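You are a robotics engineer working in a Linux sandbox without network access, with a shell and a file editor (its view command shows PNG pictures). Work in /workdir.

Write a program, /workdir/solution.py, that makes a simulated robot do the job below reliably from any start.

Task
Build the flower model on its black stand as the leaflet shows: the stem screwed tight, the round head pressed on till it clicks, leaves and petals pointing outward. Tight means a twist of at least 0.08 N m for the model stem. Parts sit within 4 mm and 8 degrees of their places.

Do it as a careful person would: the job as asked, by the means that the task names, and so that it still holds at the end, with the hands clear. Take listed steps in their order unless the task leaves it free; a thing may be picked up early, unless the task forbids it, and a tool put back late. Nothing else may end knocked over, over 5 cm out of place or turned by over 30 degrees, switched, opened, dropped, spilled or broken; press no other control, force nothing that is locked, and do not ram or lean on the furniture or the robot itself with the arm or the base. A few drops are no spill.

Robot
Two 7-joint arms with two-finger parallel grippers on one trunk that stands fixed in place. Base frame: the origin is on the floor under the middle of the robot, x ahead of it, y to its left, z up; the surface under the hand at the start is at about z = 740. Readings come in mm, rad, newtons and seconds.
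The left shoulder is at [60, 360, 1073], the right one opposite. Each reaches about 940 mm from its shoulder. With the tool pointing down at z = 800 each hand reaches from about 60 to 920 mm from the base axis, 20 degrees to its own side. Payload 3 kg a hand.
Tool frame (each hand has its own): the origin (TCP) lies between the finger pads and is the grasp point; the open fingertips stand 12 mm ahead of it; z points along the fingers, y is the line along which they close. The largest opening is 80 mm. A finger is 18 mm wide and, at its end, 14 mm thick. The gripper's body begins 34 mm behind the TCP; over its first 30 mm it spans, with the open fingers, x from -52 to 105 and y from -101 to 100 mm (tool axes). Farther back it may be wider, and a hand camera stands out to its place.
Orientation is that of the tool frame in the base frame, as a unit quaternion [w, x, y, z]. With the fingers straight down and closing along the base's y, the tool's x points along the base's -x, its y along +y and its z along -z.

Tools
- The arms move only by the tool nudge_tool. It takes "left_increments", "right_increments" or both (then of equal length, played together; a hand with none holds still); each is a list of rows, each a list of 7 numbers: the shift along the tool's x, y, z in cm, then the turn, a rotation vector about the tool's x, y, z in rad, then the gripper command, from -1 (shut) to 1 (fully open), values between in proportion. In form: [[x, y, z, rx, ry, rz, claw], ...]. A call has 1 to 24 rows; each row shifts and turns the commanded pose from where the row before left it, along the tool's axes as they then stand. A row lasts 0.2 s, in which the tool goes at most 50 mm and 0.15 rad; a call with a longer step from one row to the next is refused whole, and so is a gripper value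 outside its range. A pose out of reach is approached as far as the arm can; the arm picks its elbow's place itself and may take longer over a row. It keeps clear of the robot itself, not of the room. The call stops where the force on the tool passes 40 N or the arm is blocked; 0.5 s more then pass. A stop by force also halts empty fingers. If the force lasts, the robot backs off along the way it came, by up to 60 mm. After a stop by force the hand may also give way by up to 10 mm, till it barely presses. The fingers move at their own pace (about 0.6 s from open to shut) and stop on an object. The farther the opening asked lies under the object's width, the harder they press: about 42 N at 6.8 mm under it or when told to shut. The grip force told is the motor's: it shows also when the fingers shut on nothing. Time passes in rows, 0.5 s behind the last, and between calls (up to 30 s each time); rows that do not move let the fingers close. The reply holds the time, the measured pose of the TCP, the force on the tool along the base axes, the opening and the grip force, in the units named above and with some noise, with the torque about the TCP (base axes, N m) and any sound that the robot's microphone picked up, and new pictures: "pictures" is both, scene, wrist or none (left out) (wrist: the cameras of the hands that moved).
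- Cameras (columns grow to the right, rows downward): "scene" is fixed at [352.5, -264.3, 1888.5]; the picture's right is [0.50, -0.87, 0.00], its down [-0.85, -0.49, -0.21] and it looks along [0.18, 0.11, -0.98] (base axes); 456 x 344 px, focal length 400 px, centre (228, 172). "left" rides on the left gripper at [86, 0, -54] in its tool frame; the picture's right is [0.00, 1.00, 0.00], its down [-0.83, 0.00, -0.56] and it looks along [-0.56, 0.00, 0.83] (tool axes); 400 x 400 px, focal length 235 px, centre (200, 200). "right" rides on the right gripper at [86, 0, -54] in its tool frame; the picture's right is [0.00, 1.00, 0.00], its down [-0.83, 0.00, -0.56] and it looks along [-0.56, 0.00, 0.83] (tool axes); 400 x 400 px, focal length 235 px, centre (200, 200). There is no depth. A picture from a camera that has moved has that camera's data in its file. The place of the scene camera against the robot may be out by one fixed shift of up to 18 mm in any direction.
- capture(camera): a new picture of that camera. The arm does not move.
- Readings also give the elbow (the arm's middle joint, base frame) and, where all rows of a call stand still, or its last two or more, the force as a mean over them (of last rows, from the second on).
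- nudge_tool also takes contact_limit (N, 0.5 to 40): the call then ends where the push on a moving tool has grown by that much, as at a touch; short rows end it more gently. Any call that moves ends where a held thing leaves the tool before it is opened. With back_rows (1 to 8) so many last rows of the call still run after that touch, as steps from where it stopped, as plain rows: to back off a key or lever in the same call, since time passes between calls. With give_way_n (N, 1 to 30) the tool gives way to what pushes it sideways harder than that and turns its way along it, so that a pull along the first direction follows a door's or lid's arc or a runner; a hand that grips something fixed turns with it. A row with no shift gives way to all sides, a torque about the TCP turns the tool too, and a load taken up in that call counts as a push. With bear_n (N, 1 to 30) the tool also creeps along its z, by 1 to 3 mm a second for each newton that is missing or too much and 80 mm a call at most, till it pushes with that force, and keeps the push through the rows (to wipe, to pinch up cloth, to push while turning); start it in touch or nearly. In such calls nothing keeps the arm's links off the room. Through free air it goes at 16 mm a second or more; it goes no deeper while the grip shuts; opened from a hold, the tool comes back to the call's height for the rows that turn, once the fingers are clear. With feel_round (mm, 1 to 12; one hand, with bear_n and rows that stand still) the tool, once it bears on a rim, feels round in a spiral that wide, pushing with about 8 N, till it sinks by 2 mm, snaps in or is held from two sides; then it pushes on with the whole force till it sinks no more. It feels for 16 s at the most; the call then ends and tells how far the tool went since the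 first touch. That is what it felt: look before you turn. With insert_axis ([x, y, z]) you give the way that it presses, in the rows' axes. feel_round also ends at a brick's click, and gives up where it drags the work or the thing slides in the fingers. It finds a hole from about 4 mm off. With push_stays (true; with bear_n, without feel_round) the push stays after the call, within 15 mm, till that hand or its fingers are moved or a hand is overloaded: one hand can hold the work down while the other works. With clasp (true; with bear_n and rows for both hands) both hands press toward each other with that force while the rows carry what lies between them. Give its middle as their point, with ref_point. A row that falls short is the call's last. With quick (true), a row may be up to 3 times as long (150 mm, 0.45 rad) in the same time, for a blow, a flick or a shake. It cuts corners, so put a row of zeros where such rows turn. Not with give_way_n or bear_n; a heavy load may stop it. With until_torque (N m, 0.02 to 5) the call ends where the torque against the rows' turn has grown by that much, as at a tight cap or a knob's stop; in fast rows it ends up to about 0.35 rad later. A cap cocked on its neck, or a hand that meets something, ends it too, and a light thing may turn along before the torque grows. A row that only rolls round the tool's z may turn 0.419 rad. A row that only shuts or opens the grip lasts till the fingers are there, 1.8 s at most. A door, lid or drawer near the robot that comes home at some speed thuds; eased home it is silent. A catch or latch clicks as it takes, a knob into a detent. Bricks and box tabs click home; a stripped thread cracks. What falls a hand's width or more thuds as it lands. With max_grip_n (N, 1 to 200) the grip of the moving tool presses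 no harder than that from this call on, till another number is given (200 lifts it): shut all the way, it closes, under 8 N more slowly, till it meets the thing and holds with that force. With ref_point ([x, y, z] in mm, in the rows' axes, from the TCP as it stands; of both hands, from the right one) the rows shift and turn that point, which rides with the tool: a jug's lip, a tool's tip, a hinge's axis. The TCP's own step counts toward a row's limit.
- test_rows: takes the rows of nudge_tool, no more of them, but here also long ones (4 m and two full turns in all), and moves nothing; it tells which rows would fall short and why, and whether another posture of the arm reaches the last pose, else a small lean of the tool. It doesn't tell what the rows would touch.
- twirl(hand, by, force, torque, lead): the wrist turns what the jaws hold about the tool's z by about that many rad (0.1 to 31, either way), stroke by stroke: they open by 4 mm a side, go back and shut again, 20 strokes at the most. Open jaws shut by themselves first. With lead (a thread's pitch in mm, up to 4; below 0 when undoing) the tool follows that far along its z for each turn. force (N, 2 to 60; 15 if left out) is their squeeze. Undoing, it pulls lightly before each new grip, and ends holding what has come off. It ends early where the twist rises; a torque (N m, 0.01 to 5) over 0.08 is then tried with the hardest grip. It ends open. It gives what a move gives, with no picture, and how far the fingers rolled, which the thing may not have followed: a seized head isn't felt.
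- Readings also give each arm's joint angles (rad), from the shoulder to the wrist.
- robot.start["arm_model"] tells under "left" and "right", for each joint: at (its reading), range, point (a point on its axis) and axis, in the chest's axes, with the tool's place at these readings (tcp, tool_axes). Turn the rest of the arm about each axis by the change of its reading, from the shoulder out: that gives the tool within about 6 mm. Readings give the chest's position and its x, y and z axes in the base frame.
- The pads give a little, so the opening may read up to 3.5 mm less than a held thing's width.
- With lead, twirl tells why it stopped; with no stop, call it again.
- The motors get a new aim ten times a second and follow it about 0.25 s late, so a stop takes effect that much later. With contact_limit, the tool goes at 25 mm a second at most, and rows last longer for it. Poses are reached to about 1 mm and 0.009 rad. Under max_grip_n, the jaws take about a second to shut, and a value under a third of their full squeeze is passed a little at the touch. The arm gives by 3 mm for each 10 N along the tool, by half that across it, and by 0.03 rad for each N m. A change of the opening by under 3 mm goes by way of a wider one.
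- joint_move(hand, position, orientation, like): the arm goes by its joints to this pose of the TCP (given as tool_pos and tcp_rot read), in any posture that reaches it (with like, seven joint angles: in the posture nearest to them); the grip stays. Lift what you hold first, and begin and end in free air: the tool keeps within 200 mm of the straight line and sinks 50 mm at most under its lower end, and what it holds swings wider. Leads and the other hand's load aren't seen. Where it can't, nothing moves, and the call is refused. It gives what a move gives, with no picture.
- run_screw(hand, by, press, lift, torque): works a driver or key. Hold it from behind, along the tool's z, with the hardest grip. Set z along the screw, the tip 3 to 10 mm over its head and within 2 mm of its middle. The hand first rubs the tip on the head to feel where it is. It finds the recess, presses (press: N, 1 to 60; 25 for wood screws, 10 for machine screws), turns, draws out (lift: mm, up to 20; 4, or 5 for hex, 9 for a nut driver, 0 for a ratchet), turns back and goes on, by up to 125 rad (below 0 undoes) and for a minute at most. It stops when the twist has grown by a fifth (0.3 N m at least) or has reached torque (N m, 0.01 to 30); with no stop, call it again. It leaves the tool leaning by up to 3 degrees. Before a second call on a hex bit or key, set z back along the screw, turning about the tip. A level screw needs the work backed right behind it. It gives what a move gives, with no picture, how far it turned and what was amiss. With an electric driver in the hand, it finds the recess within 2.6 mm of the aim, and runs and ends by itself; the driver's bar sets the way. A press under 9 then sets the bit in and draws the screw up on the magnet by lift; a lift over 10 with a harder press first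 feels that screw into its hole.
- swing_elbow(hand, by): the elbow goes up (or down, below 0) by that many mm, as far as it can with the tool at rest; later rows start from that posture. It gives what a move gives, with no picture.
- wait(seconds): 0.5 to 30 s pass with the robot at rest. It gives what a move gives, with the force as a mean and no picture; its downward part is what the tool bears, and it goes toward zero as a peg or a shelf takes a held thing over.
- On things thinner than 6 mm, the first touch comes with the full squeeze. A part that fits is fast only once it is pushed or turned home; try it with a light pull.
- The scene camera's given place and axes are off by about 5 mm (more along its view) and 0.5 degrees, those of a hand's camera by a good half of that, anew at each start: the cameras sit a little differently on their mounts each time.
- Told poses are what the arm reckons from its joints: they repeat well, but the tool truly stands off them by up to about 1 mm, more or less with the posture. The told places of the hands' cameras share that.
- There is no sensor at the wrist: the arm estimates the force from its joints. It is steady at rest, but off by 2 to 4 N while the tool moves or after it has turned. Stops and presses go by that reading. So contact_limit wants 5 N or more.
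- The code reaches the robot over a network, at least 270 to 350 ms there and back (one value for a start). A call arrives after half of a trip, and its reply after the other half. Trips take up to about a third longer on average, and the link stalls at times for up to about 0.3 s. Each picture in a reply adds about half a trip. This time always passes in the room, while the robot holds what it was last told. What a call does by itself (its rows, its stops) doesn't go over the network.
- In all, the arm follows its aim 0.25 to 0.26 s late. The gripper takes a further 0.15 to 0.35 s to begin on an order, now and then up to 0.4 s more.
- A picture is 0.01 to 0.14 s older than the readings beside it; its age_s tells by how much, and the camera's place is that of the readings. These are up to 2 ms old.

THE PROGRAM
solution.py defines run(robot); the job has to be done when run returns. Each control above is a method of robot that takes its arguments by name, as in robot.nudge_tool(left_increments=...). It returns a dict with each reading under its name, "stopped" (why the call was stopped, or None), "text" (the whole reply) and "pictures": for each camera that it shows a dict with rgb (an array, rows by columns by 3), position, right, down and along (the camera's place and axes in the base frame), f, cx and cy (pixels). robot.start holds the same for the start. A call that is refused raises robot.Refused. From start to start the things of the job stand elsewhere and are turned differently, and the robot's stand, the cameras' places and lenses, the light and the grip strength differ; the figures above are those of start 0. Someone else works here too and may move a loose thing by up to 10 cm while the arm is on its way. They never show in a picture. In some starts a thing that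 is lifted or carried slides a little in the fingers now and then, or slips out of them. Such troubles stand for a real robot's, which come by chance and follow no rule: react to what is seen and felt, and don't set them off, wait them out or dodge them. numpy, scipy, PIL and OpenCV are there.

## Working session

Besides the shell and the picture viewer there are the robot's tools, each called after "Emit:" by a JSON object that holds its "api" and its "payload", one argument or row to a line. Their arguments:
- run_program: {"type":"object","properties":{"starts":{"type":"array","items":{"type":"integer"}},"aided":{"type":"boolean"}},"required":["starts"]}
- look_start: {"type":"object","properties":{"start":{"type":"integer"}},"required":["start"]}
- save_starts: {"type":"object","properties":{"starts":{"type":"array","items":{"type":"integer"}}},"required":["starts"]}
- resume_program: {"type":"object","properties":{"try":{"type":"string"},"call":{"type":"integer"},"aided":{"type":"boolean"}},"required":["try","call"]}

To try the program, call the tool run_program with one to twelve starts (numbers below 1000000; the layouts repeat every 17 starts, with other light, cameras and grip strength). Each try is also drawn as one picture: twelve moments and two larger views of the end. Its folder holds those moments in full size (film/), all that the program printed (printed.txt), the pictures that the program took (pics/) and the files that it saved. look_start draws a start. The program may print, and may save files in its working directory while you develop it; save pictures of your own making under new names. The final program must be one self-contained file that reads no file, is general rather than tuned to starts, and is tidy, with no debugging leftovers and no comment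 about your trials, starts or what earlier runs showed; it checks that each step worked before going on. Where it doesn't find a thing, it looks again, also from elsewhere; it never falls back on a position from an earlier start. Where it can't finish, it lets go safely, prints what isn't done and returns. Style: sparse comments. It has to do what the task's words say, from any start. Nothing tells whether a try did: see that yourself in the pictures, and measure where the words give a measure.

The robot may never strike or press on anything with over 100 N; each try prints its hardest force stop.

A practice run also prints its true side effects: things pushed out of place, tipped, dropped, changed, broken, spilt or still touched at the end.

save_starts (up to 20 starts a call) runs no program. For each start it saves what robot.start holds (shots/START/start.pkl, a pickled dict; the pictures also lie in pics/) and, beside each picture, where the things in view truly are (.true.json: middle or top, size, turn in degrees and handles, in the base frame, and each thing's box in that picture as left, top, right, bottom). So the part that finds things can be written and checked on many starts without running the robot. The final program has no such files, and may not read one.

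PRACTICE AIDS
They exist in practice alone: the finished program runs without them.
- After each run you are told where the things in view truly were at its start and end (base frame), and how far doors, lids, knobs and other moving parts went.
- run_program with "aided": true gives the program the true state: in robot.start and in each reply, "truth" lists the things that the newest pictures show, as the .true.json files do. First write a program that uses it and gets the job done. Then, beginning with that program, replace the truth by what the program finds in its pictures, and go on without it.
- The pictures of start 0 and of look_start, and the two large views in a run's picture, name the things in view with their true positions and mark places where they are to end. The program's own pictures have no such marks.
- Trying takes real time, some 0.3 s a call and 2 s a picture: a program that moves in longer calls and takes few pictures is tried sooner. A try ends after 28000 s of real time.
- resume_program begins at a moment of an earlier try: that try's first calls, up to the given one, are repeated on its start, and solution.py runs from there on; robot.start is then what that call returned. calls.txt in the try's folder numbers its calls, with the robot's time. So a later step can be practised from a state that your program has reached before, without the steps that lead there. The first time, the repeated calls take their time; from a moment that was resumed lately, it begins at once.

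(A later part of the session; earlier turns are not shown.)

```bash
cd /workdir && cat src/a_geom.py src/b_shapes.py src/d_find.py
```

```text
"""Builds the flower model. Units: mm, rad, N; poses are 4 x 4 matrices in the base frame."""
from collections import Counter, namedtuple
from contextlib import suppress
from functools import lru_cache
from itertools import product
from operator import itemgetter

import cv2
import numpy as np
from numpy.linalg import inv
from scipy.linalg import block_diag
from scipy.spatial import ConvexHull, cKDTree
from scipy.spatial.distance import cdist
from scipy.spatial.transform import Rotation

TABLE = 740.0
HANDS = ("left", "right")
OTHER = {"left": "right", "right": "left"}
UP = np.array([0.0, 0.0, 1.0])
DEG = np.pi / 180
FIRST = itemgetter(0)


# ---------------------------------------------------------------- geometry

def norm(v):
    return np.sqrt(np.einsum("...i,...i", v, v))


def unit(v):
    v = np.asarray(v, float)
    return v / np.maximum(norm(v), 1e-9)[..., None]


def wrap(angle, period=2 * np.pi):
    return (angle + period / 2) % period - period / 2


def spin(w):
    return cv2.Rodrigues(np.array(w, float))[0]


def rotvec(R):
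    return Rotation.from_matrix(R[:3, :3]).as_rotvec()


def pose(p=(0, 0, 0), R=None):
    T = np.eye(4)
    T[:3, 3] = p
    if R is not None:
        T[:3, :3] = R[:3, :3]
    return T


def shift(x=0.0, y=0.0, z=0.0):
    return pose((x, y, z))


def rx(angle):
    return pose(R=spin([angle, 0, 0]))


def ry(angle):
    return pose(R=spin([0, angle, 0]))


def rz(angle):
    return pose(R=spin([0, 0, angle]))


def carry(T, X):
    return (T[:3, :3] @ np.reshape(X, (-1, 3)).T + T[:3, 3:]).T.reshape(np.shape(X))


def twist(d):
    return pose(d[:3], spin(d[3:]))


def untwist(T):
    return np.r_[T[:3, 3], rotvec(T)]


def apart(A, B):
    return norm(A[:3, 3] - B[:3, 3]), norm(rotvec(A.T[:3, :3] @ B[:3, :3]))


def within(A, B, mm, degrees):
    length, angle = apart(A, B)
    return length < mm and angle < degrees * DEG


def blend(A, B, t):
    return A @ twist(untwist(inv(A) @ B) * t)


def yaw_of(T):
    return np.arctan2(T[1, 0], T[0, 0])


def tilt_of(T):
    return np.arccos(np.clip(T[2, 2], -1, 1))


def align(a, b):
    """The least turn that takes direction a to b."""
    axis = np.cross(a, b)
    return pose(R=spin(unit(axis) * np.arctan2(norm(axis), np.dot(a, b))))


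def grid(*axes):
    return np.stack(np.meshgrid(*axes, indexing="ij"), -1).reshape(-1, len(axes))


class Mesh:
    """Triangles in pieces of (vertices, faces, colour), with the edges between them."""

    def __init__(self, *pieces):
        self.pieces = pieces
        first = np.cumsum([0] + [len(p[0]) for p in pieces])
        self.V = np.vstack([p[0] for p in pieces])
        self.F = np.vstack([np.array(p[1]) + n for p, n in zip(pieces, first)])
        self.piece = np.concatenate([[i] * len(p[1]) for i, p in enumerate(pieces)])
        self.colour = np.array([p[2] for p in pieces])[self.piece]
        owner = {(f[k], f[(k + 1) % 3]): i for i, f in enumerate(self.F.tolist()) for k in range(3)}
        self.E = np.array(list(owner))
        self.sides = np.array([(i, owner.get((b, a), -1)) for (a, b), i in owner.items()])
        self.middle = (self.V.min(0) + self.V.max(0)) / 2
        self.radius = norm(self.V - self.middle).max()
        self.clouds = {}

    def cloud(self, gap):
        """Points about gap apart on the surface, and their colours."""
        if gap not in self.clouds:
            rng = np.random.default_rng(0)
            tri = self.V[self.F]
            area = norm(np.cross(tri[:, 1] - tri[:, 0], tri[:, 2] - tri[:, 0]))
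            face = rng.choice(len(area), int(4 * area.sum() / gap ** 2) + 20, p=area / area.sum())
            X = np.einsum("nk,nkd->nd", rng.dirichlet([1, 1, 1], len(face)), tri[face])
            keep = np.unique(np.round(X / gap), axis=0, return_index=True)[1]
            self.clouds[gap] = X[keep], self.colour[face[keep]]
        return self.clouds[gap]


def loft(rings, colour):
    """A closed skin over rings that run anticlockwise about the way they follow each other."""
    rings = np.array(rings, float)
    m, n = rings.shape[:2]
    faces = []
    for j in range(n):
        k = (j + 1) % n
        for i in range(0, (m - 1) * n, n):
            faces += [(i + j, i + k, i + n + k), (i + j, i + n + k, i + n + j)]
        faces += [(m * n, k, j), (m * n + 1, (m - 1) * n + j, (m - 1) * n + k)]
    return np.vstack([rings.reshape(-1, 3), rings[0].mean(0), rings[-1].mean(0)]), faces, colour


def circle(r, z, n=20):
    a = np.arange(n) * 2 * np.pi / n
    r = r * (1 + (np.pi / n) ** 2 / 3)
    return np.stack([r * np.cos(a), r * np.sin(a), z + 0 * a], 1)


def oblong(x0, x1, y0, y1, z):
    return np.array([[x1, y0, z], [x1, y1, z], [x0, y1, z], [x0, y0, z]], float)


def lathe(profile, colour, n=20):
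    return loft([circle(r, z, n) for r, z in profile], colour)


def block(profile, colour):
    return loft([oblong(-x, x, -y, y, z) for x, y, z in profile], colour)


def patch(ring, colour):
    return ring, [(0, i, i + 1) for i in range(1, len(ring) - 1)], colour


def blade(stations, thickness, colour):
    """A cupped sheet; a station is the midrib's x and z, the half width and the rim's lift."""
    s = np.array(stations, float)
    rib = np.stack([s[:, 0], 0 * s[:, 0], s[:, 1]], 1)
    normal = np.cross(unit(np.gradient(rib, axis=0)), [0, 1, 0])
    across = np.array([1, 0.5, 0, -0.5, -1, -1, -0.5, 0, 0.5, 1])[:, None]
    side = np.repeat([0.5, -0.5], 5)[:, None] * thickness
    return loft([c + across * [0, w, 0] + (across ** 2 * lift + side) * n
                 for c, n, (w, lift) in zip(rib, normal, s[:, 2:])], colour)


def placed(T, piece):
    return (carry(T, piece[0]),) + piece[1:]


# ---------------------------------------------------------------- shapes

GREEN, LIME, PINK, PURPLE, YELLOW, WOOD, CREAM, BLACK, HOLE, WHITE, GREY = range(11)
FIFTH = 72 * DEG
PETAL_BLADE = [
    (2, 23.8, 5.9, -1.6), (9, 28.7, 5.3, -1.7), (16, 33.7, 6.5, -1.8), (22, 37.7, 9.2, -1.6),
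    (28, 41.3, 13.3, -1), (35, 45, 20.8, 0.5), (43, 48.7, 25.6, 2.2), (52, 52.3, 28.2, 3.5),
    (61, 55.2, 29.1, 4), (69, 56.9, 26.9, 3.6), (76, 57.4, 22.1, 2.4), (81, 57.5, 16.4, 1.2),
    (84.5, 57.4, 10.6, 0.2), (87.7, 56.8, 1.6, 0)]
LEAF_BLADE = [
    (2, 21.5, 8.1, -0.1), (9, 23.2, 7.3, 0.9), (16, 24.9, 7.9, 1.8), (22, 26.5, 9.8, 2.5),
    (29, 28.5, 13.6, 3.4), (37, 31.1, 20, 4.3), (45, 34.3, 27.4, 5.2), (53, 36.7, 27.3, 5.4),
    (62, 38.5, 25.3, 5), (71, 39.8, 21.3, 4.4), (80, 40.7, 15.8, 3.5), (89, 41.5, 9.4, 2.5),
    (96, 42.1, 4, 1.8), (103.2, 42.9, 1, 0)]
SEPAL_BLADE = [
    (12, 2.5, 4.7, -0.7), (17, 3.2, 4.6, -0.2), (22, 3.8, 6.6, 0.4), (26, 4.4, 10, 0.8),
    (30, 5, 11.9, 1.2), (34, 5.6, 12, 1.4), (38, 6.1, 10.7, 1.4), (42, 6.4, 8.6, 1.2),
    (46, 6.8, 5.9, 0.9), (50, 7.1, 3.2, 0.5), (53, 7.3, 1.9, 0.2), (54.4, 7.3, 1.1, 0)]
LEAF_SLOTS = [rz(k * np.pi) @ shift(42, 0, 22) for k in range(2)]
PETAL_SLOTS = [rz(k * FIFTH) @ shift(31.2) for k in range(5)]
STAMEN_HOLES = [rz((k + 0.5) * FIFTH) @ shift(23.6) for k in range(5)]
PAGE = shift(z=4) @ ry(30 * DEG)
PRINTED_FLOWERS = carry(PAGE, [(0, 155, 25), (0, 33, 72), (0, -130, 45), (0, -50, 145), (0, -149, 147)])

SHAPES = {
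    "stand": Mesh(block([(85, 60, 0), (85, 60, 22)], BLACK), patch(oblong(-50, 50, -54.2, -38.3, 22.3), WHITE),
                  lathe([(4.4, 22), (4.4, 33), (3, 35)], GREY, 10),
                  *[placed(T, patch(oblong(-2.35, 2.35, -9.4, 9.4, 0.05), HOLE)) for T in LEAF_SLOTS]),
    "leaf": Mesh(block([(0.8, 7.6, -12), (2, 9, -9), (2, 9, 0), (4, 10, 0), (4, 10, 24)], GREEN),
                 blade(LEAF_BLADE, 2.7, GREEN)),
    "stem": Mesh(lathe([(13.6, 0), (13.8, 14), (9, 18), (9, 78), (5, 78), (5, 105.7), (3.4, 108)], GREEN)),
    "sepal": Mesh(lathe([(13, 0), (13, 15.8)], GREEN), patch(circle(5.2, 15.85, 12), HOLE),
                  *[placed(rz(k * FIFTH), blade(SEPAL_BLADE, 2.35, GREEN)) for k in range(5)]),
    "head": Mesh(lathe([(10, -31), (26, -26.2), (39.4, -15.6), (39.85, 0)], LIME, 40),
                 lathe([(6.9, 0), (6.9, 20.6), (5.3, 24)], LIME),
                 *[placed(T, patch(oblong(-2.2, 2.2, -6.2, 6.2, 0.05), HOLE)) for T in PETAL_SLOTS],
                 *[placed(T, patch(circle(3.1, 0.05, 12), HOLE)) for T in STAMEN_HOLES]),
    "pod": Mesh(lathe([(11.3, 0), (13.4, 6.3), (13.4, 28), (7, 40)], GREEN), patch(circle(3.1, 40.05, 12), HOLE)),
    "petal": Mesh(block([(0.9, 4.7, -12), (2, 6, -9), (2, 6, 0), (4, 7, 0), (4, 7, 24)], PINK),
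                  blade(PETAL_BLADE, 2.3, PINK)),
    "stamen": Mesh(lathe([(1.6, -11), (2.9, -8), (2.9, 0), (5, 0), (5, 3), (2.6, 5.8), (2.6, 46.3)], CREAM, 12),
                   lathe([(3.2, 46.3), (6, 49.3), (6, 65.8), (2.4, 69)], YELLOW, 12)),
    "stigma": Mesh(lathe([(1.6, -10.7), (2.9, -8), (2.9, 0), (6, 0), (6, 1.5), (3.4, 7.5), (3.4, 35.5)], LIME, 12),
                   lathe([(4.3, 35.5), (8.9, 39.4), (8.9, 50.3), (6.3, 52.4)], PURPLE)),
    "board": Mesh(block([(95, 135, 0), (95, 135, 18)], WOOD)),
    "rack": Mesh(block([(80, 135, 0), (80, 135, 18)], WOOD)),
    "leaflet": Mesh(*[placed(PAGE, loft([oblong(0, 3, y, y + 140, z) for z in (0, 99, 198, 297)], WHITE))
                      for y in (-210, -70, 70)]),
}
KIT = Counter(leaf=2, stem=1, sepal=1, head=1, pod=1, petal=5, stamen=5, stigma=1)
ROUND = ("stem", "pod", "stamen", "stigma")
BLADED = ("leaf", "petal")
SLABS = ("stand", "board", "rack")

DOWN = ry(np.pi)
CAMERA = shift(86.2, 0, -54.1) @ ry(-34.2 * DEG) @ rz(np.pi / 2)
PAD = loft([oblong(-8.5, 8.5, -0.4, 9.5, z) for z in (-4.5, 11.5)], BLACK)
FINGER = Mesh(PAD, loft([oblong(-10.5, 10.5, 11, 25.5, -36), oblong(-10.5, 10.5, 12, 25, -23),
                         oblong(-9, 9, 8, 15.5, -5.5), oblong(-8.5, 8.5, 9.5, 14.5, 11.3)], GREY))
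PALM = Mesh(block([(28, 96, -105), (22, 101, -50), (19, 99, -39), (17, 90, -34)], GREY),
            lathe([(45, -260), (45, -105)], GREY, 8),
            loft([oblong(-52, -29, -17, 17, z) for z in (-81, -44)], BLACK),
            placed(CAMERA, block([(17, 11.5, -25), (17, 11.5, 0)], BLACK)),
            loft([oblong(28, 38, -5, 5, -98), oblong(72, 92, -5, 5, -72)], BLACK))


def hand_shapes(width):
    return (PALM, np.eye(4)), (FINGER, shift(y=width / 2)), (FINGER, rz(np.pi) @ shift(y=width / 2))


def sight(eye, heading, dip):
    """The tool pose that puts the hand's camera at eye, looking along heading and down by dip."""
    return pose(eye) @ rz(heading) @ ry(dip - 55.8 * DEG) @ DOWN @ pose(-CAMERA[:3, 3])


# ---------------------------------------------------------------- finding things

HUES = {(GREEN,): ("leaf", "sepal", "stem", "pod"), (PINK,): ("petal",), (LIME,): ("head",),
        (YELLOW,): ("stamen",), (PURPLE, LIME): ("stigma",)}
FLAT = spread([8, 8, 0.2], [0.05, 0.05, 8])
BENCH = np.array([(200, -780), (1100, 620)])


def find_slabs(views, kinds, others=()):
    """Finds the stand or the boards on a map of the table that is pieced together from the views."""
    cell, dark = 4, "stand" in kinds
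    xs, ys = [np.arange(low, high, cell) for low, high in BENCH.T]
    X = grid(xs, ys, [TABLE + 19]).reshape(len(xs), len(ys), 3)
    total, number = 0, 1e-3
    for view in views:
        rgb = view.rgb()
        vote = np.clip((82 - rgb.max(2)) / 20, -1, 1) if dark else 2 * likeness(WOOD, rgb) - 1
        shown = ~view.cover(view.hands() + list(others), 6) & ~view.mask(GREEN, LIME, PINK, YELLOW)
        uv = view.project(X)
        weight = sample(np.float32(shown), uv) * view.inside(uv)
        total, number = total + weight * sample(vote, uv), number + weight
    chart, found = np.float32(total / number), []
    half = np.mean([SHAPES[kind].V.max(0)[:2] for kind in kinds], 0)
    n = int(norm(half) / cell) + 7
    P = grid(np.arange(-n, n + 1), np.arange(-n, n + 1), [0]).reshape(2 * n + 1, -1, 3) * cell
    for _ in kinds:
        peaks = []
        for yaw in np.arange(0, 360, 4) * DEG:
            local = carry(rz(-yaw), P)[..., :2]
            out = (abs(local) - half).max(2)
            label = (abs(local - [0, -46]) < [50, 8]).all(2)
            zones = (out < 0, 1), (abs(out - 12) < 9, -1), (label, -0.2 * dark)
            score = cv2.matchTemplate(chart, np.float32(sum(w * zone / zone.sum() for zone, w in zones)), cv2.TM_CCORR)
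            i, j = np.unravel_index(score.argmax(), score.shape)
            peaks.append((score[i, j], pose((xs[i + n], ys[j + n], TABLE)) @ rz(yaw)))
        score, T = max(peaks, key=FIRST)
        if score > 0.7:
            turned = max([peak for peak in peaks if not within(peak[1], T, np.inf, 135)], key=FIRST)[1]
            tries = [Body(kind, P) for kind in kinds for P in (T, turned)[:1 + dark]]
            for body in tries:
                fit({body: FLAT}, views, others, (14, 9, 5, 3, 2), wobble=1.5)
            found.append(max(tries, key=lambda b: b.match))
            chart[(abs(carry(inv(found[-1].T), X)[..., :2]) < half + 8).all(2)] = -1
    return found


def find_leaflet(views):
    """The leaflet is known by the five small flowers printed on it."""
    charts = []
    for view in views:
        pink = np.uint8(view.mask(PINK) & ~view.cover(view.hands(), 8))
        large = cv2.dilate(cv2.erode(pink, disc(10)), disc(30))
        charts.append(np.sqrt(cv2.GaussianBlur(np.float32(pink > large), (0, 0), 11)))
    best = np.array([880.0, -100, 0])
    for step, n in (((10, 10, 0.07), (20, 36, 4)), ((2, 2, 0.01), (6, 6, 8))):
        tries = best + grid(*[np.arange(-k, k + 1) * s for s, k in zip(step, n)])
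        flat = np.exp(1j * tries[:, 2:]) * (PRINTED_FLOWERS[:, :2] @ [1, 1j]) + tries[:, :2] @ [[1], [1j]]
        X = np.stack([flat.real, flat.imag, 0 * flat.real + PRINTED_FLOWERS[:, 2] + TABLE], -1)
        pink = sum(view.read(chart, X) for view, chart in zip(views, charts))
        score = np.sqrt(pink).mean(1)
        best = tries[score.argmax()]
    if score.max() < 0.4:
        return []
    leaflet = Body("leaflet", pose((*best[:2], TABLE)) @ rz(best[2]))
    fit({leaflet: FLAT}, views, reaches=(9, 6, 4, 3), wobble=1.5)
    return [leaflet]


def find_wall(views):
    """The wall runs a little beyond the table's left edge, where the picture turns darker."""
    ys = np.arange(440.0, BENCH[1, 1])
    X = grid(np.arange(380, 900, 5), ys, [TABLE]).reshape(-1, len(ys), 3)
    total, number = 0, 20
    for view in views:
        uv = view.project(X)
        light = np.log(sample(view.rgb(), uv).max(2) + 4)
        shown = view.inside(uv) & (sample(np.float32(view.cover(view.hands(), 6)), uv) == 0)
        shown = shown[:, :-6] & shown[:, 6:]
        total = total + (np.clip(light[:, :-6] - light[:, 6:], 0, 0.2) * shown).sum(0)
        number = number + shown.sum(0)
    drop = total / number
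    return ys[3 + np.argmax(drop > 0.85 * drop.max())] + 22


def hues_of(kind):
    return next(hues for hues, kinds in HUES.items() if kind in kinds)


@lru_cache(None)
def painted(kind, gap):
    """Points on the coloured surface of a part."""
    X, colours = SHAPES[kind].cloud(gap)
    return X[np.isin(colours, hues_of(kind))]


def grounded(mesh, T):
    return shift(z=-carry(T, mesh.V)[:, 2].min()) @ T


@lru_cache(None)
def rests(kind):
    """The ways a part can stand or lie on a level surface at height 0."""
    mesh = SHAPES[kind]
    weight, hull, downs = mesh.cloud(2)[0].mean(0), ConvexHull(mesh.V), [-UP]
    for plane in sorted(hull.equations, key=lambda e: -(e[:3] @ weight + e[3])):
        down = plane[:3]
        foot = weight - down * (down @ weight + plane[3])
        if kind not in BLADED:
            down = np.array([np.hypot(*down[:2]), 0, down[2]])
        if (hull.equations @ np.r_[foot, 1]).max() < 0.6 and max(down @ d for d in downs) < np.cos(22 * DEG):
            downs.append(down)
    turns = [align(down + [1e-6, 0, 0], -UP) @ pose(-mesh.middle) for down in downs]
    return [grounded(mesh, T) for T in turns]


def leanings(kind):
    """Poses of a part that lies with one side up on something."""
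    turns = [ry(22 * DEG) @ rz(side * DEG) @ rest for rest in rests(kind) for side in range(0, 360, 60)]
    return rests(kind) + [grounded(SHAPES[kind], T) for T in turns]


def guesses(view, chart, box, kinds, poses, floor):
    """Of the poses, turned and shifted, those whose silhouettes best cover a blob; chart is 1 on it and -1 off it."""
    spot = view.ground(box[:2] + box[2:] / 2, floor + 15)
    scale = carry(inv(view.camera()), spot)[2] / view.f / (2.2 if kinds[0] not in ROUND else 1.5)
    corner, size = box[:2] - 45 / scale, np.int32(box[2:] * scale) + 90
    piece = cv2.warpAffine(chart, np.c_[np.eye(2), -corner] * scale, size.tolist(), borderValue=-0.15)
    found = []
    for kind in kinds:
        X = painted(kind, 2)
        for rest in poses(kind):
            upright, turned = abs(rest[2, 2]) > 0.99 and kind not in BLADED, []
            for yaw in np.arange(0, 72 if upright else 360, 12) * DEG:
                T = pose((*spot[:2], floor)) @ rz(yaw) @ rest
                middle = view.ground(box[:2] + box[2:] / 2, carry(T, X.mean(0))[2])
                T = pose(middle - carry(T, X.mean(0))) @ T
                uv = view.project(carry(T, X))
                cells = np.int32((uv - uv.min(0)) * scale + 1.5)
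                if (cells.max(0) + 2 <= size).all():
                    shape = np.zeros(cells.max(0)[::-1] + 2, np.float32)
                    shape[cells[:, 1], cells[:, 0]] = 1
                    _, score, _, at = cv2.minMaxLoc(cv2.matchTemplate(piece, shape, cv2.TM_CCORR))
                    moved = view.ground(view.project(middle) + corner + np.add(at, 1) / scale - uv.min(0), middle[2])
                    if score > 0.15 * shape.sum():
                        turned.append((score, yaw, Body(kind, pose(moved - middle) @ T)))
            turned.sort(key=FIRST, reverse=True)
            found += turned[:1] + [t for t in turned if abs(wrap(t[1] - turned[0][1])) > 1.5][:1]
    found.sort(key=FIRST, reverse=True)
    return [body for score, _, body in found[:30] if score > 0.5 * found[0][0]]


def coloured(body, view, others=()):
    """The shares of a body's points that have its colour in a view, and that the view should show."""
    Xc = carry(inv(view.camera()) @ body.at(view.tools), painted(body.kind, 3))
    uv = view.pixels(Xc)
    shown = view.inside(uv) & (Xc[:, 2] > 20)
    for other in others:
        if other is not body and shown.any():
            shown &= Drawn(other, view).nearest(uv)[0] > Xc[:, 2] - 2
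    u, v = np.int32(uv[shown].T + 0.5)
    return np.array([view.mask(*hues_of(body.kind))[v, u].sum() / len(uv), shown.mean()])


def dial(head, views):
    """Turns the head about its axis till its slots and holes lie on the dark spots."""
    slots = [carry(T, [(0, y, 0) for y in (-5, 0, 5)]) for T in PETAL_SLOTS]
    spots = np.vstack(slots + [T[:3, 3] for T in STAMEN_HOLES])
    turns = [head.T @ rz(a) for a in np.arange(-36, 36, 2) * DEG]
    light = 0
    for view in views:
        rgb = sample(view.rgb(), view.project(np.array([carry(T, spots) for T in turns])))
        light = light + np.where(rgb[..., 1] > 1.3 * rgb[..., 2], rgb[..., 1], np.median(rgb[..., 1])).sum(1)
    head.T = turns[np.argmin(light)]


def point(stamen, views):
    """Swings a lying stamen about its yellow end till its stalk lies on the pale line."""
    end, spots = pose(carry(stamen.T, 58 * UP)), grid([0], [0, -5, 5], range(-6, 44, 4)).reshape(3, -1, 3)
    turns = [end @ rz(a) @ inv(end) @ stamen.T for a in np.arange(0, 360, 3) * DEG]
    ridge = 0
    for view in views:
        blue = np.log(sample(view.rgb(), view.project(np.array([carry(T, spots) for T in turns])))[..., 2] + 4)
        ridge = ridge + np.clip(blue[:, 0] - blue[:, 1:].max(1), 0, 0.15).sum(1)
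    stamen.T = turns[np.argmax(ridge)]


def sink(body, first, views):
    """Slides a body along a view's ray to where all views see most of its colour; tells how much each sees."""
    ray = body.middle() - first.camera()[:3, 3]
    tries = [Body(body.kind, pose(ray / ray[2] * dz) @ body.T) for dz in (0, 5, -5, 10, -10, 16, -16, 22, -22, 30)]
    fill = np.array([[coloured(b, view) for view in views] for b in tries])
    best = np.argmax(fill[..., 0].sum(1) - 0.015 * np.arange(len(tries)))
    body.T = tries[best].T
    return fill[best]


def settle(body, first, views, others):
    """Refines a guess from one view against all the views that show it."""
    about = pose(body.mesh.middle) @ pose(R=body.T[:3, :3].T)
    if body.kind == "stamen" and tilt_of(body.T) > 1:
        point(body, views)
    fit({body: spread([8, 8, 0.7], 3 if body.kind == "stamen" else 12, about)}, [first], others, (6, 4, 3), 0)
    if body.match < 0.3:
        return
    views = [v for v, (share, _) in zip(views, sink(body, first, views)) if v is first or share > 0.3]
    fit({body: spread([6, 6, 3], 10, about)}, views, others, (6, 4, 3))
    if body.kind == "head":
        dial(body, views)
    fit({body: spread(2, 5, about)}, views, others, (3, 2))


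def find_blobs(views, hues, hidden, levels):
    """Patches of a colour, the best seen first: view, mask of all, mask of the one, its box and its place."""
    masks = {view: np.uint8(view.mask(*hues) & ~hidden[view]) for view in views}
    soft = {view: cv2.GaussianBlur(np.float32(mask), (0, 0), 3) for view, mask in masks.items()}
    blobs = []
    for view, mask in masks.items():
        rim = cv2.dilate(np.uint8(hidden[view]), disc(2), borderValue=1) > 0
        _, labels, stats, middles = cv2.connectedComponentsWithStats(mask)
        for i in np.unique(labels[cv2.erode(mask, disc(3)) > 0]):
            X = np.array([view.ground(middles[i], level) for level in levels])
            spot = X[np.argmax(sum(v.read(soft[v], X) for v in views))]
            depth = carry(inv(view.camera()), spot)[2]
            if stats[i, 4] * (depth / view.f) ** 2 > 90 and (np.clip(spot[:2], *BENCH) == spot[:2]).all():
                blobs.append((depth + 5 * rim[labels == i].sum(), view, mask, labels == i, stats[i, :4], spot))
    return [blob[1:] for blob in sorted(blobs, key=FIRST)]


def find_parts(views, known, wanted, poses, least, beneath=()):
    """Explains the blobs that the known bodies leave by parts of the wanted kinds that match at least so well.

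    The parts lie on the table, on the slabs or on the bodies beneath.
    """
    slabs, found = [b for b in known if b.kind in SLABS], []
    levels = np.arange(TABLE + 20, max([b.middle()[2] + 50 for b in beneath] + [TABLE + 21]), 6)
    for hues, kinds in HUES.items():
        kinds = [kind for kind in kinds if kind in wanted]
        if not kinds:
            continue
        grounds = slabs + [b for b in beneath if not np.isin(b.mesh.colour, hues).any()]
        hidden = {view: view.cover(view.hands() + [b for b in known + found if b not in grounds], 4) for view in views}
        for view, mask, blob, box, spot in find_blobs(views, hues, hidden, levels):
            near = [v for v in views if v is view or v.inside(v.project(spot))]
            under = [b for b in slabs if (abs(carry(inv(b.T), spot)) < b.mesh.V.max(0))[:2].all()]
            floor = max([TABLE + b.mesh.V[4, 2] for b in under] + [spot[2] - 20])
            while (blob & ~hidden[view]).sum() > 0.12 * blob.sum():
                around = [b for b in known + found if norm(b.middle() - spot) < 260]
                chart = np.float32(np.where(hidden[view] | (mask > blob), -0.15, np.where(blob, 1, -1)))
                tries = guesses(view, chart, box, kinds, poses, floor)
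                tries.sort(key=lambda b: sink(b, view, near).sum(0) @ [-1, 0.4] * len(painted(b.kind, 3)))
                for body in tries[:7]:
                    settle(body, view, near, around)
                    if body.match > 0.9 and body.kind in BLADED and len(body.tally) > 1:
                        break
                best = max(tries, key=Body.merit, default=None)
                if (not best or best.match < least or not (view.cover([best], 1) & blob & ~hidden[view]).any()
                        or sum(coloured(best, v, around + v.hands()) for v in near) @ [1, -0.5] < 0):
                    break
                found.append(best)
                for other in views:
                    hidden[other] |= other.cover([best])
    return found
```

```bash
cd /workdir && cat src/g_plan.py
```

```text
# ---------------------------------------------------------------- choosing grips

Grip = namedtuple("Grip", "T width cost final")
Stop = namedtuple("Stop", "cost hand grip T place opening what q path", defaults=[None] * 8)
NO_STOP = Stop(np.inf)
NO_PLAN = np.inf, None

ENTRY = {"leaf": 12, "stem": 13, "sepal": 30, "head": 13, "pod": 24, "petal": 12, "stamen": 11, "stigma": 11}
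HOVER = 60
MAX_LEAN = 62 * DEG
HANDY = np.array([(380, -560), (700, 340)])


@lru_cache(None)
def grips(kind):
    """Tool poses in a part's frame; a final grip serves for fitting the part."""
    flips, across, behind = (0, 180), (60, 75, 90, 105, 120), range(-200, -89, 20)
    families = {  # x and z on the part, how far ahead of the TCP, width, leans, turns, cost, final
        "leaf": [(0, 19, 3.5, 20, range(-50, 31, 10), flips, 0, True),
                 (0, 24, 3.5, 20, range(-60, 31, 10), flips, 1, True),
                 (0, 17, 3.5, 20, range(-130, -69, 20), flips, 2, False),
                 (0, -6, 6, 18, behind, flips, 2, False)],
        "petal": [(0, 20, 3.5, 14, range(-40, 31, 10), flips, 0, True),
                  (0, 24, 3.5, 14, range(-60, 31, 10), flips, 0.5, True),
                  (0, 26, 3.5, 14, range(-15, 11, 5), flips, 1.2, True),
                  (0, 28, 3.5, 14, range(-20, 11, 5), flips, 3, True),
                  (0, 17, 3.5, 14, range(-130, -69, 20), flips, 2, False),
                  (0, -6, 6, 12, behind, flips, 2, False)],
        "stem": [(0, 74, 3.5, 18, [0], [0], 0, True),
                 (0, 66, 5.5, 18, (45, 57, 90), flips, 0, False),
                 (0, 48, 4.5, 18, (57, 75, 95, 115, 135), flips, 0.5, False),
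                 (0, 30, 3.5, 18, (*across, 135), flips, 0.5, False),
                 (0, 7, 3.5, 27.6, (95, 125), flips, 2, False)],
        "sepal": [(0, 17.3, 3.5, 26, [0], range(0, 72, 18), 0, True),
                  (0, 18.5, 3.5, 26, (-15, 15), flips, 1.5, True),
                  (0, 19.5, 3.5, 26, (-45, -30, 30, 45), flips, 5, True),
                  (33.5, 5.5, 6, 24, (155, 180, 205), flips, 3, False)],
        "head": [(0, 12, 3.5, 13.8, [0], range(0, 72, 18), 0, True),
                 (0, 15, 3.5, 13.8, (-40, -20, 20, 40), flips, 1.5, True),
                 (14, -7.5, 11.5, 74.6, [90], flips, 3, False),
                 (22.5, -7.5, 3.5, 74.6, [180], flips, 3, False)],
        "pod": [(0, 20, 3.5, 26.8, (0, 20, 40, 55), flips, 0, True),
                (0, 29, 3.5, 26.8, [0], [0], 2, True),
                (0, 9, 3.5, 26.8, (90, 120, 150, 180), flips, 2, False)],
        "stamen": [(0, 58, 3.5, 12, (0, 20, 35, 50), flips, 0, True),
                   (0, 57, 7.5, 12, (50, 70, 90), flips, 2, False),
                   (0, 24, 8, 5.2, (45, *across, 135), flips, 2, False)],
        "stigma": [(0, 45, 3.5, 17.8, (0, 20), flips, 0, True),
                   (0, 45, 8.5, 17.8, [58], flips, 2, True),
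                   (0, 45, 5, 17.8, [86], flips, 1, False),
                   (0, 17, 7, 6.8, (*across, 86, 135), flips, 1, False)],
    }
    found = []
    for x, z, ahead, width, leans, turns, cost, final in families[kind]:
        for lean, turn in grid(leans, turns) * DEG:
            sine, cosine = abs(np.sin(lean)), abs(np.cos(lean))
            # across a lying part, the fingers' corners reach equally far past its axis at any lean
            back = 12 - (12 - ahead - 9 * cosine) / sine if kind in ROUND and not final and sine > 0.6 else ahead
            T = shift(x, 0, z) @ ry(lean) @ rz(turn) @ DOWN @ shift(z=-back)
            X = carry(inv(T), SHAPES[kind].cloud(2)[0])
            if palm_gap(X) > 2 and finger_gap(X, width) > -0.5 - 1.5 * (x > 0):
                found.append(Grip(T, width, cost + final * (lean ** 2 + (kind in BLADED and T[0, 0] > 0)), final))
    return sorted(found, key=lambda grip: grip.cost)


@lru_cache(None)
def spins(kind):
    """The turns about its axis that leave a part looking the same."""
    return [rz(a * DEG) for a in range(0, 360, 18 if kind in ROUND else 360 if kind in BLADED else 72)]


def steady_rests(kind):
    """The rests in which a part may be put down."""
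    if kind in ("sepal", "head"):
        return rests(kind)[:1]
    return [T for T in rests(kind)[kind not in ("stem", "pod"):] if abs(T[2, 1]) < 0.8]


def levelled(part):
    """A round part's pose, turned about its axis till its y is level."""
    return part.T @ rz(np.arctan2(part.T[2, 1], part.T[2, 0])) if part.kind in ROUND else part.T


def skews(part):
    """Yaws and rolls by which the hand may be off its grip: a lying part turns as the fingers close."""
    if tilt_of(part.T) < 12 * DEG:
        return [(0, 0)]
    yaw = 0.5 if part.kind in ROUND else 0.25
    return [(0, 0), (-yaw, 0), (yaw, 0)] + [(0, -0.2), (0, 0.2)] * (part.kind not in ROUND)


def lean_of(tool):
    return np.pi - tilt_of(tool)


def tightness(gap):
    return np.inf if gap < 0.7 else 2.5 / min(gap, 8) - 2.5 / 8


class Planner:
    """Finds where to take one of the parts and where to fit it, with a hand-over or a set-down if need be."""

    def __init__(self, driver, parts, bodies=None, slack=7, patience=()):
        self.driver, self.arms, self.parts, self.kind = driver, driver.arms, parts, parts[0].kind
        self.mesh, self.slack, self.patience = parts[0].mesh, slack, dict(zip(map(id, parts), patience))
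        self.bodies = [body for body in bodies or driver.things() if [body] != parts]
        self.room_without = lru_cache(None)(lambda part: Room([b for b in self.bodies if b is not part], driver.wall))
        self.room = self.room_without(None)
        if parts[0].hand:
            self.grips = grips(self.kind) + [parts[0].grip]
            self.takes = [Stop(0, parts[0].hand, parts[0].grip, driver.tools[parts[0].hand])]
        else:
            self.grips = grips(self.kind)
            places = [(part, levelled(part), *skew) for part in parts for skew in skews(part)]
            self.takes = self.stops(self.grips, places, self.taking)

    def failures(self, hand, T):
        return sum(stop.hand == hand and within(stop.T, T, 12, 25) for stop in self.driver.tried)

    def stops(self, among, places, price):
        """The best stop for each hand and grip, unless it costs far more than another."""
        found = [NO_STOP]
        for grip, hand in product(among, HANDS):
            found.append(self.best(hand, grip, places, price, min(map(FIRST, found)) + self.slack))
        return [stop for stop in found if stop.hand]

    def best(self, hand, grip, places, price, limit=np.inf):
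        """The cheapest stop over the part's spins and the places (what, pose, the hand's yaw and roll off the grip)."""
        options = []
        for what, place, yaw, roll in places:
            askew = pose(place[:3, 3]) @ rz(yaw) @ pose(-place[:3, 3]) @ place
            opening = min(grip.width + 10 + 25 * abs(yaw), 80)
            for S in spins(self.kind):
                T = pose((place @ S @ grip.T)[:3, 3], askew @ S @ grip.T @ rx(roll))
                if lean_of(T) < MAX_LEAN:
                    cost = grip.cost / 2 + lean_of(T) ** 2 + 3.5 * bool(yaw or roll) + 1.5 * self.failures(hand, T)
                    options.append(Stop(cost + self.patience.get(id(what), 0), hand, grip, T, place @ S, opening, what))
        return self.cheapest(options, price, limit)

    def cheapest(self, options, price, limit=np.inf):
        """Adds the costs of the arm's postures and of the gaps along the path; price gives that gap and path."""
        best = Stop(limit)
        for stop in sorted(options, key=FIRST):
            arm = self.arms[stop.hand]
            if stop.cost >= best.cost - 0.02:
                break
            if stop.cost + arm.postures(stop.T, self.room.wall)[1].min(initial=np.inf) < best.cost:
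                gap, path = price(stop)
                if found := stop.cost + tightness(gap) < best.cost and arm.follow(path, self.room):
                    cost = stop.cost + tightness(gap) + found[1]
                    best = min(best, stop._replace(cost=cost, q=found[0][0], path=path), key=FIRST)
        return best

    def reaching(self, stop):
        """The least gap for the open fingers on their way to a part, or away from it."""
        room, T = self.room_without(stop.what), stop.T
        gap = room.hand_gap(T, stop.opening)
        if gap > 0:
            X = carry(inv(T) @ stop.place, self.mesh.cloud(3)[0])
            gap = min(gap, *[2 * finger_gap(X + d * UP, stop.opening) for d in (0, 12, 24, 36)])
        if gap > 0:
            gap = min(gap, *[room.hand_gap(T @ shift(z=-d), w) for d, w in ((22, stop.opening), (45, 80), (HOVER, 80))])
        return gap

    def taking(self, stop):
        """The least gap and the path for taking a part out into free air: straight up, or aside first."""
        room, T, reach = self.room_without(stop.what), stop.T, self.reaching(stop)
        held, best = T @ inv(stop.grip.T), (-1, None)
        ways = [(22 * UP, up * UP) for up in (50, 90)]
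        ways += [(16 * UP, 16 * UP + side) for side in (-80 * T[:3, 2], *circle(70, 0, 6))]
        for first, last in ways if reach > 0.7 else []:
            end = pose(last)
            gap = min(reach, room.body_gap(self.mesh, end @ held) - 10, room.hand_gap(end @ T, stop.grip.width) - 5)
            for step in np.linspace(first, last, int(norm(last - first) / 9) + 1, endpoint=False):
                if gap > best[0]:
                    gap = min(gap, 2 * room.body_gap(self.mesh, pose(step) @ held),
                              room.hand_gap(pose(step) @ T, stop.grip.width))
            best = max(best, (gap, [T @ shift(z=-HOVER), T, pose(first) @ T, end @ T]), key=FIRST)
            if gap >= min(reach, 5):
                break
        return best

    def laying(self, stop):
        gaps = [self.reaching(stop)]
        for up in (25, 50, 75, 100) if gaps[0] > 0 else []:
            gaps += [self.room.hand_gap(shift(z=up) @ stop.T, stop.grip.width),
                     self.room.body_gap(self.mesh, shift(z=up) @ stop.place)]
        return min(gaps), [shift(z=100) @ stop.T, stop.T, stop.T @ shift(z=-HOVER)]

    def fitting(self, stop):
        path = [shift(z=ENTRY[self.kind] + 45) @ stop.T, stop.T, stop.T @ shift(z=-45)]
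        return min(self.room.hand_gap(T, stop.grip.width + 7) for T in path + [shift(z=20) @ stop.T]), path

    def passing(self, giver, given, taken):
        """The cost and both hands' stops for passing the part in mid air."""
        taker, best, part = OTHER[giver], NO_PLAN, self.mesh.cloud(3)[0]
        for S in [np.eye(4)] + [rz(np.pi)] * (self.kind in ROUND):
            A, B = given.T, S @ taken.T
            if (A[:3, 2] @ B[:3, 2] > 0.35 or hands_gap(inv(A) @ B, given.width, taken.width) < 3
                    or any(finger_gap(carry(inv(g.T @ shift(z=-d)), part), g.width + 10) < 2
                           for g in (given, taken) for d in (15, 30))):
                continue
            y = unit(A[:3, 2] - B[:3, 2]) * (1 if giver == "right" else -1)
            z = -unit(A[:3, 2] + B[:3, 2] + 1e-3 * A[:3, 0])
            for x, side, height, yaw, pitch in grid([420, 540], [0, -200, 120], [150, 240, 340], [0, -0.6, 0.6], [0, -0.6]):
                H = shift(x, side, TABLE + height) @ rz(yaw) @ ry(pitch) @ pose(R=np.array([np.cross(y, z), y, z]))
                cost = height / 150 + lean_of(H @ A) ** 2 + 1.5 * self.failures(giver, H @ A)
                stops, limbs = [], []
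                for hand, grip, T in ((giver, given, H @ A), (taker, taken, H @ B)):
                    found = cost < best[0] and self.arms[hand].follow([T, T @ shift(z=-HOVER)], self.room)
                    if not found:
                        break
                    cost += found[1]
                    stops.append(Stop(found[1], hand, grip, T, H, grip.width + 10, q=found[0][hand == taker]))
                    limbs.append(self.arms[hand].forward(found[0][0]))
                if len(stops) == 2 and cost < best[0]:
                    gaps = [min(self.room.hand_gap(T, 40), self.room.link_gap(balls)) for T, balls in limbs]
                    links = (cdist(limbs[0][1], limbs[1][1]) - Arm.BALLS - Arm.BALLS[:, None]).min()
                    if min(*gaps, links, self.room.body_gap(self.mesh, H)) > 30:
                        best = cost, stops
        return best

    def clear_spots(self):
        """Bare places on the table: between the arms, on the left and on the right."""
        spots = grid(*[np.arange(low, high, 15) for low, high in HANDY.T], [TABLE])
        margin = cKDTree(self.room.X[:, :2]).query(spots[:, :2])[0] - self.mesh.radius
        worth = np.where(margin > 8, np.minimum(margin, 70), -1e3)
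        return [spots[np.argmax(worth - 0.25 * norm(spots[:, :2] - (500, y)))] for y in (0, 250, -380)]

    def setting_down(self, puts=(), poses=()):
        """The best way to lay the part where one of the puts can take it up, or else between the arms."""
        best, spots = NO_PLAN, self.clear_spots()
        for rest in poses or steady_rests(self.kind):
            def suited(stops):
                leans = [min(lean_of(rest @ S @ s.grip.T) for S in spins(self.kind)) for s in stops]
                ranked = sorted([(s.cost + 3 * lean ** 2, s) for s, lean in zip(stops, leans) if lean < MAX_LEAN], key=FIRST)
                return [s for hand in HANDS for s in [s for _, s in ranked if s.hand == hand][:3]]

            def visit(stop, place):
                there = self.best(stop.hand, stop.grip, [(None, place, 0, 0)], self.laying)
                return stop.cost + there.cost, [stop, there]

            before, after = suited(self.takes), suited(puts)
            for rank, yaw in grid(range(3), range(0, 360, 360 if rest[2, 2] > 0.999 else 60)):
                place = pose(spots[rank]) @ rz(yaw * DEG) @ rest
                onward = min([visit(stop, place)[0] for stop in after if before] + [40 + 3 * rank + 3 * tilt_of(rest)])
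                if onward < best[0]:
                    cost, stops = min([NO_PLAN] + [visit(stop, place) for stop in before], key=FIRST)
                    best = min(best, (cost + onward, stops), key=FIRST)
        return best

    def ridding(self):
        """Stops that lay the part on a bare place, if need be in a pose from which it will tip over."""
        held = [inv(stop.grip.T) for stop in sorted(self.takes, key=FIRST)[:1]]
        poses = [grounded(self.mesh, pose(R=ry(lean * DEG) @ DOWN @ T) @ pose(-self.mesh.middle))
                 for T in held for lean in (-45, -20, 0, 20, 45)]
        poses.sort(key=lambda T: carry(T, self.mesh.middle)[2])
        ways = (self.setting_down(poses=some)[1] for some in [(), *zip(poses)])
        return next(filter(None, ways), None)

    def slides(self, directions, anywhere):
        """Clear ways to slide the part: to where it can be gripped, then anywhere else, the freest place first."""
        part = self.parts[0]

        def free(step):
            return self.room.body_gap(self.mesh, pose(step + 8 * UP) @ part.T)

        def astray(step):
            spot = (part.middle() + step)[:2]
            return norm(spot - np.clip(spot, *HANDY))

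        def drawback(steps):
            return 0.3 * astray(steps[-1]) + len(steps) / 4 - free(steps[-1])

        ways = [np.linspace(0, far * direction, far // 8) for far in (50, 80, 120, 170, 240) for direction in directions]
        ways = [steps for steps in ways if astray(steps[-1]) < max(astray(steps[0]) + 25, 50)
                and min(map(free, steps)) >= min(free(steps[0]), 2) - 1
                and free(steps[-1]) >= min(free(steps[0]), 8) - 1]
        for steps in ways:
            moved = [Body(self.kind, pose(step) @ part.T) for step in steps[-2:]]
            if all(Planner(self.driver, [body], self.bodies, 0).takes for body in moved):
                yield steps
        if anywhere:
            yield from sorted(ways, key=drawback)

    def dragging(self, anywhere=False):
        """A stop that slides the part, pressed under the shut fingertips."""
        part, rolls = self.parts[0], self.kind in ROUND and tilt_of(self.parts[0].T) > 1
        X, along = carry(part.T, self.mesh.cloud(2)[0]), rz(np.arctan2(part.T[1, 2], part.T[0, 2]))
        top = X[np.argmax(X[:, 2] - 0.6 * norm((X - X.mean(0))[:, :2]))]
        tools = [pose(top) @ along @ rz(turn) @ DOWN @ ry(lean) @ shift(9 * np.sign(lean), 0, -12)
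                 for turn, lean in grid(range(0, 360, 45), (0, -25, 25, -50, 50)) * DEG]
        options = [Stop(3 * lean_of(T) + 1.5 * self.failures(hand, T), hand, None, T, part.T, 0, part)
                   for T, hand in product(tools, HANDS)]
        turns = (0, 180, 20, -20, 160, 200) if rolls else range(0, 360, 30)
        for steps in self.slides([(along @ rz(turn * DEG))[:3, 0] for turn in turns], anywhere):
            def sliding(stop):
                path = [stop.T @ shift(z=-HOVER), *[pose(step) @ stop.T for step in steps]]
                path.append(path[-1] @ shift(z=-HOVER))
                return min(self.room.hand_gap(shift(z=2) @ T, 0) for T in path), path[:2] + path[-2:]

            if (stop := self.cheapest(options, sliding)).hand:
                return [stop]
        return None

    def puts(self, base, seat):
        return self.stops([g for g in self.grips if g.final], [((base, seat), base.T @ seat, 0, 0)], self.fitting)

    def plan(self, base, seat):
        """The stops that bring a part to its seat, or at least to a better place; None if there are none."""
        puts = self.puts(base, seat)
        pairs = sorted([(a.cost + b.cost, [a, b]) for a in self.takes for b in puts], key=FIRST)
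        best = next((pair for pair in pairs for a, b in [pair[1]] if a.hand == b.hand and a.grip is b.grip), NO_PLAN)
        if pairs and pairs[0][0] + 4 < best[0]:
            cost, stops = self.setting_down(puts)
            best = min(best, (cost + 3, stops), key=FIRST)
        for cost, (a, b) in pairs:
            if a.hand != b.hand and cost + 7 < best[0]:
                extra, stops = self.passing(a.hand, a.grip, b.grip)
                if cost + extra + 4 < best[0]:
                    best = cost + extra + 4, [a, *stops, b]
        return best[1]
```

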